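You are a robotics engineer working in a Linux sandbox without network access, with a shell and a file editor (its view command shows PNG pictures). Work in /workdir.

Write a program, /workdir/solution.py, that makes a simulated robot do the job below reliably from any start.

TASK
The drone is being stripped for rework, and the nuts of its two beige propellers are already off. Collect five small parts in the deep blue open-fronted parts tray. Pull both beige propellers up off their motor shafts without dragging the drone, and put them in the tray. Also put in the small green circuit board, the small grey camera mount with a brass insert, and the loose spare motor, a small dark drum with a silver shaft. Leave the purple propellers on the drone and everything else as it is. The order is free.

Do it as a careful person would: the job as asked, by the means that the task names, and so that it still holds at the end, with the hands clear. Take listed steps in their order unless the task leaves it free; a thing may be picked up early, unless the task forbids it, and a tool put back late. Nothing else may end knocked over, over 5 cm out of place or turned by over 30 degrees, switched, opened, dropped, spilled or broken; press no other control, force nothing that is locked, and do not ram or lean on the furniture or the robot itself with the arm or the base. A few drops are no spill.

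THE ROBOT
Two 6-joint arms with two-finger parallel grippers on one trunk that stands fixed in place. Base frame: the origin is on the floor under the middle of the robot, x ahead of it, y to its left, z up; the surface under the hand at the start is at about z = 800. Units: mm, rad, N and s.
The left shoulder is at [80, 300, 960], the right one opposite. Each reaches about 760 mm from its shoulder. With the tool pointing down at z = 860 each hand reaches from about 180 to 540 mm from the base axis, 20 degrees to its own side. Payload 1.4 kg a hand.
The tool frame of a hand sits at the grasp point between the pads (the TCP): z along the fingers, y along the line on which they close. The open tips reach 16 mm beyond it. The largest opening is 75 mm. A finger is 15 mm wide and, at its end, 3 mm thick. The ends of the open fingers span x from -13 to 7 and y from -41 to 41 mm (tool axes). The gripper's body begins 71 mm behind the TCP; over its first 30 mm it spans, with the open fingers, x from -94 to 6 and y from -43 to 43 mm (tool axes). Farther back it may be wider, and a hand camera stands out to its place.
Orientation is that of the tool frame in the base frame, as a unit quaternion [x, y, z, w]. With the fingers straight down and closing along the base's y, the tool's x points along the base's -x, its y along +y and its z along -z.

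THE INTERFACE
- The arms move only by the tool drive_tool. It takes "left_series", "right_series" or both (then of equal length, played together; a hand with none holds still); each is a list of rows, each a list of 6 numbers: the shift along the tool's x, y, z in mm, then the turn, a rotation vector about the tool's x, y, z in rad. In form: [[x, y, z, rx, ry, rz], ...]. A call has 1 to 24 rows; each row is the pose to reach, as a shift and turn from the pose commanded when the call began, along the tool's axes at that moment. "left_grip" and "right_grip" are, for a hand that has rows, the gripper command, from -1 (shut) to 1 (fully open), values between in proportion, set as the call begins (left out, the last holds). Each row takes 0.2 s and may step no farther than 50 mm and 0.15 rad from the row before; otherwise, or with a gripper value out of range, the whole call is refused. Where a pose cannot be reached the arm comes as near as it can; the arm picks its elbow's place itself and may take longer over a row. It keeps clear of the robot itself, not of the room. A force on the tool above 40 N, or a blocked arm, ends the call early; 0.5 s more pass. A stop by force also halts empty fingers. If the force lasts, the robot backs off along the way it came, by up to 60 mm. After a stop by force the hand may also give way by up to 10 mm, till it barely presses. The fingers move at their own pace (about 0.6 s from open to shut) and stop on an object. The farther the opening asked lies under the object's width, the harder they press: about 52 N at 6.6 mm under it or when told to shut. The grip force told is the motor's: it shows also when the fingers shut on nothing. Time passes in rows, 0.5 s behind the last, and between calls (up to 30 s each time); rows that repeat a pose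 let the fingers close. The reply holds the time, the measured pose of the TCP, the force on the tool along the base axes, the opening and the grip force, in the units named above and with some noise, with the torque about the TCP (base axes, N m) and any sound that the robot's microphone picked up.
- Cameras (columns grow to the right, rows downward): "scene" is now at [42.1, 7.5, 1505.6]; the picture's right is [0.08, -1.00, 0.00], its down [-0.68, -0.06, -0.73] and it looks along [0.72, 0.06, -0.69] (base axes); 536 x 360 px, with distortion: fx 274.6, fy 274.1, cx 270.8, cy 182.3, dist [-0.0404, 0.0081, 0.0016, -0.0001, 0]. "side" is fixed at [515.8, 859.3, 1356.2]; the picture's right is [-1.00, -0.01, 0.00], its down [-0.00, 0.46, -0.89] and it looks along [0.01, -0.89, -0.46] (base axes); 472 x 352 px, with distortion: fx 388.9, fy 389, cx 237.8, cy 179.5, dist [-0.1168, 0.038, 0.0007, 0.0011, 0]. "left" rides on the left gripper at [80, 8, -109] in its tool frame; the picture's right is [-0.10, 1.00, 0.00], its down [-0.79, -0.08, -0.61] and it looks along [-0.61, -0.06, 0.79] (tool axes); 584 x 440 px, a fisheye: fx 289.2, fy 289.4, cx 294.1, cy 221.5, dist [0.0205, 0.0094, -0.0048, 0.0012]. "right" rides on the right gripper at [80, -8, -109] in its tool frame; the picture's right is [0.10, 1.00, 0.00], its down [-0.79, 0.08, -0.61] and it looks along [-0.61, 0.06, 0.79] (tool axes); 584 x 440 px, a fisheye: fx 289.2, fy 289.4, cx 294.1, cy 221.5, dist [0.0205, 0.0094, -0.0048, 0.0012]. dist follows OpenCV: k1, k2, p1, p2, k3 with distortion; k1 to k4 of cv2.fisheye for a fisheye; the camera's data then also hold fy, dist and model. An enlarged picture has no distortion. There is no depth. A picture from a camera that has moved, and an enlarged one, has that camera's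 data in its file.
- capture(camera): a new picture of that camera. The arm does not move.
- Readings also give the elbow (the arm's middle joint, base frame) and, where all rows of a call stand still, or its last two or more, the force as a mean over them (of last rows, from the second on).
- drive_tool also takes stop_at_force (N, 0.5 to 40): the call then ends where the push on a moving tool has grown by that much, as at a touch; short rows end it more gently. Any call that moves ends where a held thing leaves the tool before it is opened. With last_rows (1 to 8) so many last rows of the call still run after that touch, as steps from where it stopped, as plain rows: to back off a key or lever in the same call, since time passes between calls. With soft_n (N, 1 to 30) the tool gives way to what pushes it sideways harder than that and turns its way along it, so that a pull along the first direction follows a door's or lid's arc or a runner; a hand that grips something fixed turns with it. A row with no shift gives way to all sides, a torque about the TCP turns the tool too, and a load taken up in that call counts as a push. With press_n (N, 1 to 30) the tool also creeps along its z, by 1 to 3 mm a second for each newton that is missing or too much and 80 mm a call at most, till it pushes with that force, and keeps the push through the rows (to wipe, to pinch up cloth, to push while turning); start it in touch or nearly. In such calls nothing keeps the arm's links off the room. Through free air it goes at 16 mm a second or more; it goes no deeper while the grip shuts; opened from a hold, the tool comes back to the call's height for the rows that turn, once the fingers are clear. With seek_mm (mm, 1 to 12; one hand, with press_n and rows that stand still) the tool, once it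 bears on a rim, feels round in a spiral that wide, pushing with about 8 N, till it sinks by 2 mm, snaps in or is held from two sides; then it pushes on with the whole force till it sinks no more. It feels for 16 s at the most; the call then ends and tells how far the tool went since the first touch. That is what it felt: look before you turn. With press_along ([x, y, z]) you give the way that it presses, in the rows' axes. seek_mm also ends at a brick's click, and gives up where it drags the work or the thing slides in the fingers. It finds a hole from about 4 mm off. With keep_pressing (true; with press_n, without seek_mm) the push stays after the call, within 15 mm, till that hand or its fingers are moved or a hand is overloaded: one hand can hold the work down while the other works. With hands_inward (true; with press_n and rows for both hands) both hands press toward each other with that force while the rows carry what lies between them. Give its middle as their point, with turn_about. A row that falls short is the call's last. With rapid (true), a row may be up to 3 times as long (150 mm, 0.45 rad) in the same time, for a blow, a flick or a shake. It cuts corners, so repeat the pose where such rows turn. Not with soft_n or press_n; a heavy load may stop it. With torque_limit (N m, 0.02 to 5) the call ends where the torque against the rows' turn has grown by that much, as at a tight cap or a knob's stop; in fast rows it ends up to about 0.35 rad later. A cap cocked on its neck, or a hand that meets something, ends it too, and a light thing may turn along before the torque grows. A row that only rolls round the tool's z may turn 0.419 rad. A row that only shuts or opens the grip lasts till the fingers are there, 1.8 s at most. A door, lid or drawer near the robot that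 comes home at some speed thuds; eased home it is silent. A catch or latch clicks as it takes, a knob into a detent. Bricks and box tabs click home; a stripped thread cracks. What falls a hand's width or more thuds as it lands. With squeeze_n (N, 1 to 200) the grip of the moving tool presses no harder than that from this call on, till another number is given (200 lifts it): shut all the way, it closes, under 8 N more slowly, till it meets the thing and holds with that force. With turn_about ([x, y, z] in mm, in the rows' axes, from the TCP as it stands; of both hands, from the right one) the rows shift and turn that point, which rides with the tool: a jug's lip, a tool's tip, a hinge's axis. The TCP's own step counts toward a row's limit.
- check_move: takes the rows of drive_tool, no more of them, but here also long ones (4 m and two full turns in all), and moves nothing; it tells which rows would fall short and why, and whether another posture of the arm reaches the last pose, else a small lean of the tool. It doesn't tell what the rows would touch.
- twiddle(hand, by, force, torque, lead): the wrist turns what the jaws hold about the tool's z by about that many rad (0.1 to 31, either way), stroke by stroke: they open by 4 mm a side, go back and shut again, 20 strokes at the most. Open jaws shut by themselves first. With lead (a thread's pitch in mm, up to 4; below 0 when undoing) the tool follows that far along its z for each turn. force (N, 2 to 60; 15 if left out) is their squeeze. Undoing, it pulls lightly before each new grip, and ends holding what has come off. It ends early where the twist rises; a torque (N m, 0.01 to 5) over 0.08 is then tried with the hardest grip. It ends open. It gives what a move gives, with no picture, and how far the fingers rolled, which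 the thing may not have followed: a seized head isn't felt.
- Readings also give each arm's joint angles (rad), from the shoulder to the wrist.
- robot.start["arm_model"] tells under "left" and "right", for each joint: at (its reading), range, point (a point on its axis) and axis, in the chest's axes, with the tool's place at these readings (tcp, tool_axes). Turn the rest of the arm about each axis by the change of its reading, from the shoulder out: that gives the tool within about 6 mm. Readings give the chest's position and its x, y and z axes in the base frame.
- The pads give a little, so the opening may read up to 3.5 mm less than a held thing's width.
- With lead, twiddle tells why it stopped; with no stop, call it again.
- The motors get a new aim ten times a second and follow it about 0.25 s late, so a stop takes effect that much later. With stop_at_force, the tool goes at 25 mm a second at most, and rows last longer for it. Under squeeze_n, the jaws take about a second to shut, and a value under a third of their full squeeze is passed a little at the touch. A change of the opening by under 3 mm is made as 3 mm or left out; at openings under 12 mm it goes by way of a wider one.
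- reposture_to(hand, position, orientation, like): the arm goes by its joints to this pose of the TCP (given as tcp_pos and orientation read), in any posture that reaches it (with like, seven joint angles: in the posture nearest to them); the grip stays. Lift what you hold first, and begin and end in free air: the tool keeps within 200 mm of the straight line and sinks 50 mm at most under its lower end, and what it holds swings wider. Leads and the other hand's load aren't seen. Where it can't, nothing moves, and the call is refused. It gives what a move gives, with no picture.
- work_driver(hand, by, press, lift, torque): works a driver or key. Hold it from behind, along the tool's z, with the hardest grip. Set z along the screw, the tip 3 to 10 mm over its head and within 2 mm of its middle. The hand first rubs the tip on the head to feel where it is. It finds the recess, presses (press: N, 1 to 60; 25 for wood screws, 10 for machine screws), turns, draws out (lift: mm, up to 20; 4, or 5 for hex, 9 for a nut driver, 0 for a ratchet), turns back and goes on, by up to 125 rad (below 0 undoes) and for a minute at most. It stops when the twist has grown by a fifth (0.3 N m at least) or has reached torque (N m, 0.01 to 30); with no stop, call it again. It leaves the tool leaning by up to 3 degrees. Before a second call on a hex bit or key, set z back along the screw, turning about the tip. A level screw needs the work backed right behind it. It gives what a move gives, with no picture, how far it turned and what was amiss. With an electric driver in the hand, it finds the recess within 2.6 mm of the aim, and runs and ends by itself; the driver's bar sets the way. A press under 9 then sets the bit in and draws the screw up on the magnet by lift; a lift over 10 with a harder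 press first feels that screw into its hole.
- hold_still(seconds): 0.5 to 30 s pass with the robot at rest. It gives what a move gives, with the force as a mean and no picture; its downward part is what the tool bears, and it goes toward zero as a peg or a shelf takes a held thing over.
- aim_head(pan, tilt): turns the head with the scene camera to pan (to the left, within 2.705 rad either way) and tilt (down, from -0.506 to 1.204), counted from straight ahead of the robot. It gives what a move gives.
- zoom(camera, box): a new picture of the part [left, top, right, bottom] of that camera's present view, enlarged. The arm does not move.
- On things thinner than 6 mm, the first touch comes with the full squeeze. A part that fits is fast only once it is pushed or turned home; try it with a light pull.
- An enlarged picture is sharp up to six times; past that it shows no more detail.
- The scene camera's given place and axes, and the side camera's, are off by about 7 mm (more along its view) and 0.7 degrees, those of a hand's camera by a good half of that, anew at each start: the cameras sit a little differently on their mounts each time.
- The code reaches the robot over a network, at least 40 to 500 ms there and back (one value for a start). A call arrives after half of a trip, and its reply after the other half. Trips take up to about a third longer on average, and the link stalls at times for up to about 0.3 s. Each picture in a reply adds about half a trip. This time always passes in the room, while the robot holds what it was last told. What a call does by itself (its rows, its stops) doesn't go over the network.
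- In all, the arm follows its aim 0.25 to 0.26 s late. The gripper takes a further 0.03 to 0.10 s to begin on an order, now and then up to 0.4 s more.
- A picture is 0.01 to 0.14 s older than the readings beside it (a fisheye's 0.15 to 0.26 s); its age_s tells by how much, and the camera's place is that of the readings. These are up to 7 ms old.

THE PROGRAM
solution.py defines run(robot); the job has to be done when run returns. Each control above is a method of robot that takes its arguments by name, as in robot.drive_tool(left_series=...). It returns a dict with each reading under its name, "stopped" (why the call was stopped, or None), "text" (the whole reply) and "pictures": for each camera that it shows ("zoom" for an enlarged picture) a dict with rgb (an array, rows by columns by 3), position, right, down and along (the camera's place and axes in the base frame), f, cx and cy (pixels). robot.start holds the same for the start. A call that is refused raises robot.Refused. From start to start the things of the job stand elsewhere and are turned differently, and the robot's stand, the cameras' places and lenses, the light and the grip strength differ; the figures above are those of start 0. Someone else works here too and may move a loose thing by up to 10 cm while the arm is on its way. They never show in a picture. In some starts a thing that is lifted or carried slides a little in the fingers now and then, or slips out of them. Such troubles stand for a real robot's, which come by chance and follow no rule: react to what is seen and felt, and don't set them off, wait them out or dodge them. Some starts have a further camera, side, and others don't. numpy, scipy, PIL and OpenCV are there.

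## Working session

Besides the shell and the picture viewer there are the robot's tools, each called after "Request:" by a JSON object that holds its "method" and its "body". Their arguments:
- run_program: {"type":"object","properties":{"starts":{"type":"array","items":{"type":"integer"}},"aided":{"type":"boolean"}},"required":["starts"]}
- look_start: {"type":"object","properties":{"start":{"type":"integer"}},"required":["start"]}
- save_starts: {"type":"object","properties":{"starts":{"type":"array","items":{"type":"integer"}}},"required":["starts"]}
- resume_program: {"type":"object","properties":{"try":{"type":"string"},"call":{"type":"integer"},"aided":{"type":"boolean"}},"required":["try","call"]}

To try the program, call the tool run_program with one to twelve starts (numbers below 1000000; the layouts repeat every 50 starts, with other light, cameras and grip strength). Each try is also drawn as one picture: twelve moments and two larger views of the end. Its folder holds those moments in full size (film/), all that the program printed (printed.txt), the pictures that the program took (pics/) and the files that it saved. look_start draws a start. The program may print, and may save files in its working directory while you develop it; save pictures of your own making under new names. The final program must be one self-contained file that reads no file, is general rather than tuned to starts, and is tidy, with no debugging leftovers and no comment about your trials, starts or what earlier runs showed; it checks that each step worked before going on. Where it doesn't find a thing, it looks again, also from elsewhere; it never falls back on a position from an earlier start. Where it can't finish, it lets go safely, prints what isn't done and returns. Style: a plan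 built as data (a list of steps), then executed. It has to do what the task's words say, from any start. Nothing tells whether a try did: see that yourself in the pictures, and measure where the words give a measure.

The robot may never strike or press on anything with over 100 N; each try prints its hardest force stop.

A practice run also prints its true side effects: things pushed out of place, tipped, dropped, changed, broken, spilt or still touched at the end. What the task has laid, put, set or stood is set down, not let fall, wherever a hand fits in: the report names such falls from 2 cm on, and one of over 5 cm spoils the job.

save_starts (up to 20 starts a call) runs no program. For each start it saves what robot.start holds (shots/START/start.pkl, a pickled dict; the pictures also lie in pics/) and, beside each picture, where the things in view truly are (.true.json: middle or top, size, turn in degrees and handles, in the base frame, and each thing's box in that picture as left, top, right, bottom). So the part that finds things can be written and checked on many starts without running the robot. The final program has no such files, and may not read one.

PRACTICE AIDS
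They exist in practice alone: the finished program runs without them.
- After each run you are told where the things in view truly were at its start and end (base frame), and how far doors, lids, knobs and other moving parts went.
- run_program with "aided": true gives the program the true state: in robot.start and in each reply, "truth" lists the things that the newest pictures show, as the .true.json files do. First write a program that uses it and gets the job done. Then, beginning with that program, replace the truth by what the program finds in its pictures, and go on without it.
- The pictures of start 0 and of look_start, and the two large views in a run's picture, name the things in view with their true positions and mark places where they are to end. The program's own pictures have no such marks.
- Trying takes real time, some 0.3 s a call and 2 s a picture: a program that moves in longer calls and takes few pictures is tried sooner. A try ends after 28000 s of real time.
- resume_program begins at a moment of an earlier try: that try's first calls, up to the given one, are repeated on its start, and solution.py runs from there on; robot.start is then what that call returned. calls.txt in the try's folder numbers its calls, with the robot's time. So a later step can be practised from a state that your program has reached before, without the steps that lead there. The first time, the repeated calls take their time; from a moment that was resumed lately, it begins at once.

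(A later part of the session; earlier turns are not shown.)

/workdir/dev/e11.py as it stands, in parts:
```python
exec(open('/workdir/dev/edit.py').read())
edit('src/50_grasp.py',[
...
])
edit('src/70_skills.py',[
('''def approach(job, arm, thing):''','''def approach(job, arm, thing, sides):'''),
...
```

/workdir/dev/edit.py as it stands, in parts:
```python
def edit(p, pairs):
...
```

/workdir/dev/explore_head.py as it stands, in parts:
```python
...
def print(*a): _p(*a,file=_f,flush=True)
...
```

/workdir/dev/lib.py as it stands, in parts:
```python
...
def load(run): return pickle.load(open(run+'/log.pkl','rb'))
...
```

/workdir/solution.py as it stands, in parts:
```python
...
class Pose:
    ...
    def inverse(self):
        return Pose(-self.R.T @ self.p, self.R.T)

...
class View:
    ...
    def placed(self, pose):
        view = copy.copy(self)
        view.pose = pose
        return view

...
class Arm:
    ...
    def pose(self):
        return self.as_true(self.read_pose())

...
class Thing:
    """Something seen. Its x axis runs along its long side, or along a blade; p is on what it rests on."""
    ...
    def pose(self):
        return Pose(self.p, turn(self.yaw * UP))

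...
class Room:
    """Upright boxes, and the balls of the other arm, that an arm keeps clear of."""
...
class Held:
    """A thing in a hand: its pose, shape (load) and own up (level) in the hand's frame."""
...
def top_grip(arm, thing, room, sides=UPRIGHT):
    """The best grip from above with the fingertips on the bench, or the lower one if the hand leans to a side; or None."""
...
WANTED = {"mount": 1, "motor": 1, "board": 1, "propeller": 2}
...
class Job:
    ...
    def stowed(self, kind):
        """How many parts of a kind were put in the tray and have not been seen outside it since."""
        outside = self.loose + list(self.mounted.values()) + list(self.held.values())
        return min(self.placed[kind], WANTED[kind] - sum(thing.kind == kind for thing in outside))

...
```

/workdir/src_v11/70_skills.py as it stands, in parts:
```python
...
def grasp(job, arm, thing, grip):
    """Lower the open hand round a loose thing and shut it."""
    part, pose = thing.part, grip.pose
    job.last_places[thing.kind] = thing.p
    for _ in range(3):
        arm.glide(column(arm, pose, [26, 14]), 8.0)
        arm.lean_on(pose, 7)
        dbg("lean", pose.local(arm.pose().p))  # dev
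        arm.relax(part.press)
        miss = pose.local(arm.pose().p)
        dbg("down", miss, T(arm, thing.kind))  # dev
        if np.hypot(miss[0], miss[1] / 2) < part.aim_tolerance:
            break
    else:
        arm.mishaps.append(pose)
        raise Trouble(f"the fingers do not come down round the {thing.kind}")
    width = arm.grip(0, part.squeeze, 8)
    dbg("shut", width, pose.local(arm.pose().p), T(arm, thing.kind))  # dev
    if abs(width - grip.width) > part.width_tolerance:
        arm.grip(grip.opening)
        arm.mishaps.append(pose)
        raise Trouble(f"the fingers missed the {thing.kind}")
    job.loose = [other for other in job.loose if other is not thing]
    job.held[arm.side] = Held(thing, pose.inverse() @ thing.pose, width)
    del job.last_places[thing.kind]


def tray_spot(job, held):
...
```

View /workdir/view/m319.png

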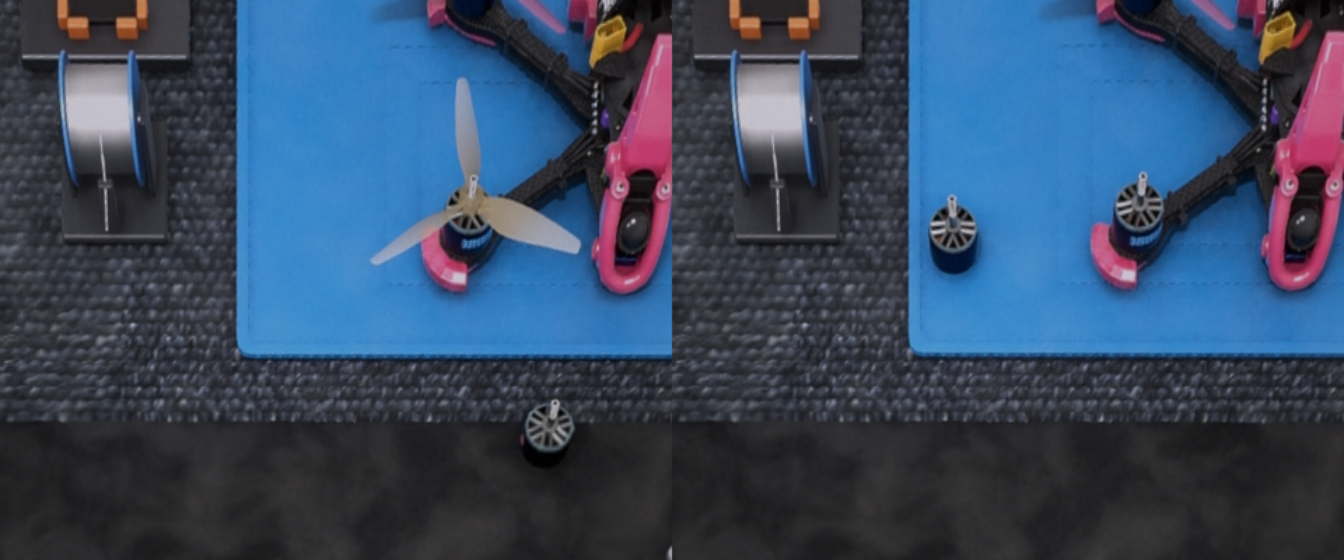

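```bash
cd /workdir && python3 - <<'EOF'
exec(open('/workdir/dev/edit.py').read())
edit('src/70_skills.py',[('''    job.held[arm.side] = Held(thing, pose.inverse() @ thing.pose, width)
    del job.last_places[thing.kind]
''','''    job.held[arm.side] = Held(thing, pose.inverse() @ thing.pose, width)
    job.placed[thing.kind] = min(job.placed[thing.kind], WANTED[thing.kind] - 1)  # this one is not in the tray
    del job.last_places[thing.kind]
''')])
EOF
python3 dev/final.py && diff dev/final_v11.py solution.py; cat > dev/t84.py <<'EOF'
import sys,pickle
from unittest.mock import MagicMock
for f in ('dev/final_v11.py','solution.py'):
    import types
    m=types.ModuleType('m');sys.modules['m']=m;exec(open('/workdir/'+f).read(),m.__dict__);np=m.np
    class R: start=pickle.load(open('/workdir/shots/0/start.pkl','rb'))
    def take(job,kind):
        t=m.Thing(kind,np.array([450.,200,800]));job.loose.append(t);arm=job.left
        g=m.top_grip(arm,t,m.Room())
        arm.glide=arm.lean_on=arm.relax=MagicMock();arm.pose=lambda:g.pose;arm.grip=lambda *a:g.width
        m.grasp(job,arm,t,g);del job.held['left']
    job=m.Job(R)
    for kind in ('motor','mount','board','propeller','propeller'):
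        take(job,kind);job.placed[kind]+=1
    normal={k:job.stowed(k) for k in m.WANTED}
    job=m.Job(R);job.placed['motor']=1;take(job,'motor')
    print(f,'normal',normal,'| counted once in error, taken again, lost:',job.stowed('motor'))
EOF
python3 dev/t84.py; cp solution.py dev/final_v12.py
```

```text
unused: []
1918 lines; longest 147
1555a1556
>     job.placed[thing.kind] = min(job.placed[thing.kind], WANTED[thing.kind] - 1)  # this one is not in the tray
dev/final_v11.py normal {'mount': 1, 'motor': 1, 'board': 1, 'propeller': 2} | counted once in error, taken again, lost: 1
solution.py normal {'mount': 1, 'motor': 1, 'board': 1, 'propeller': 2} | counted once in error, taken again, lost: 0
```

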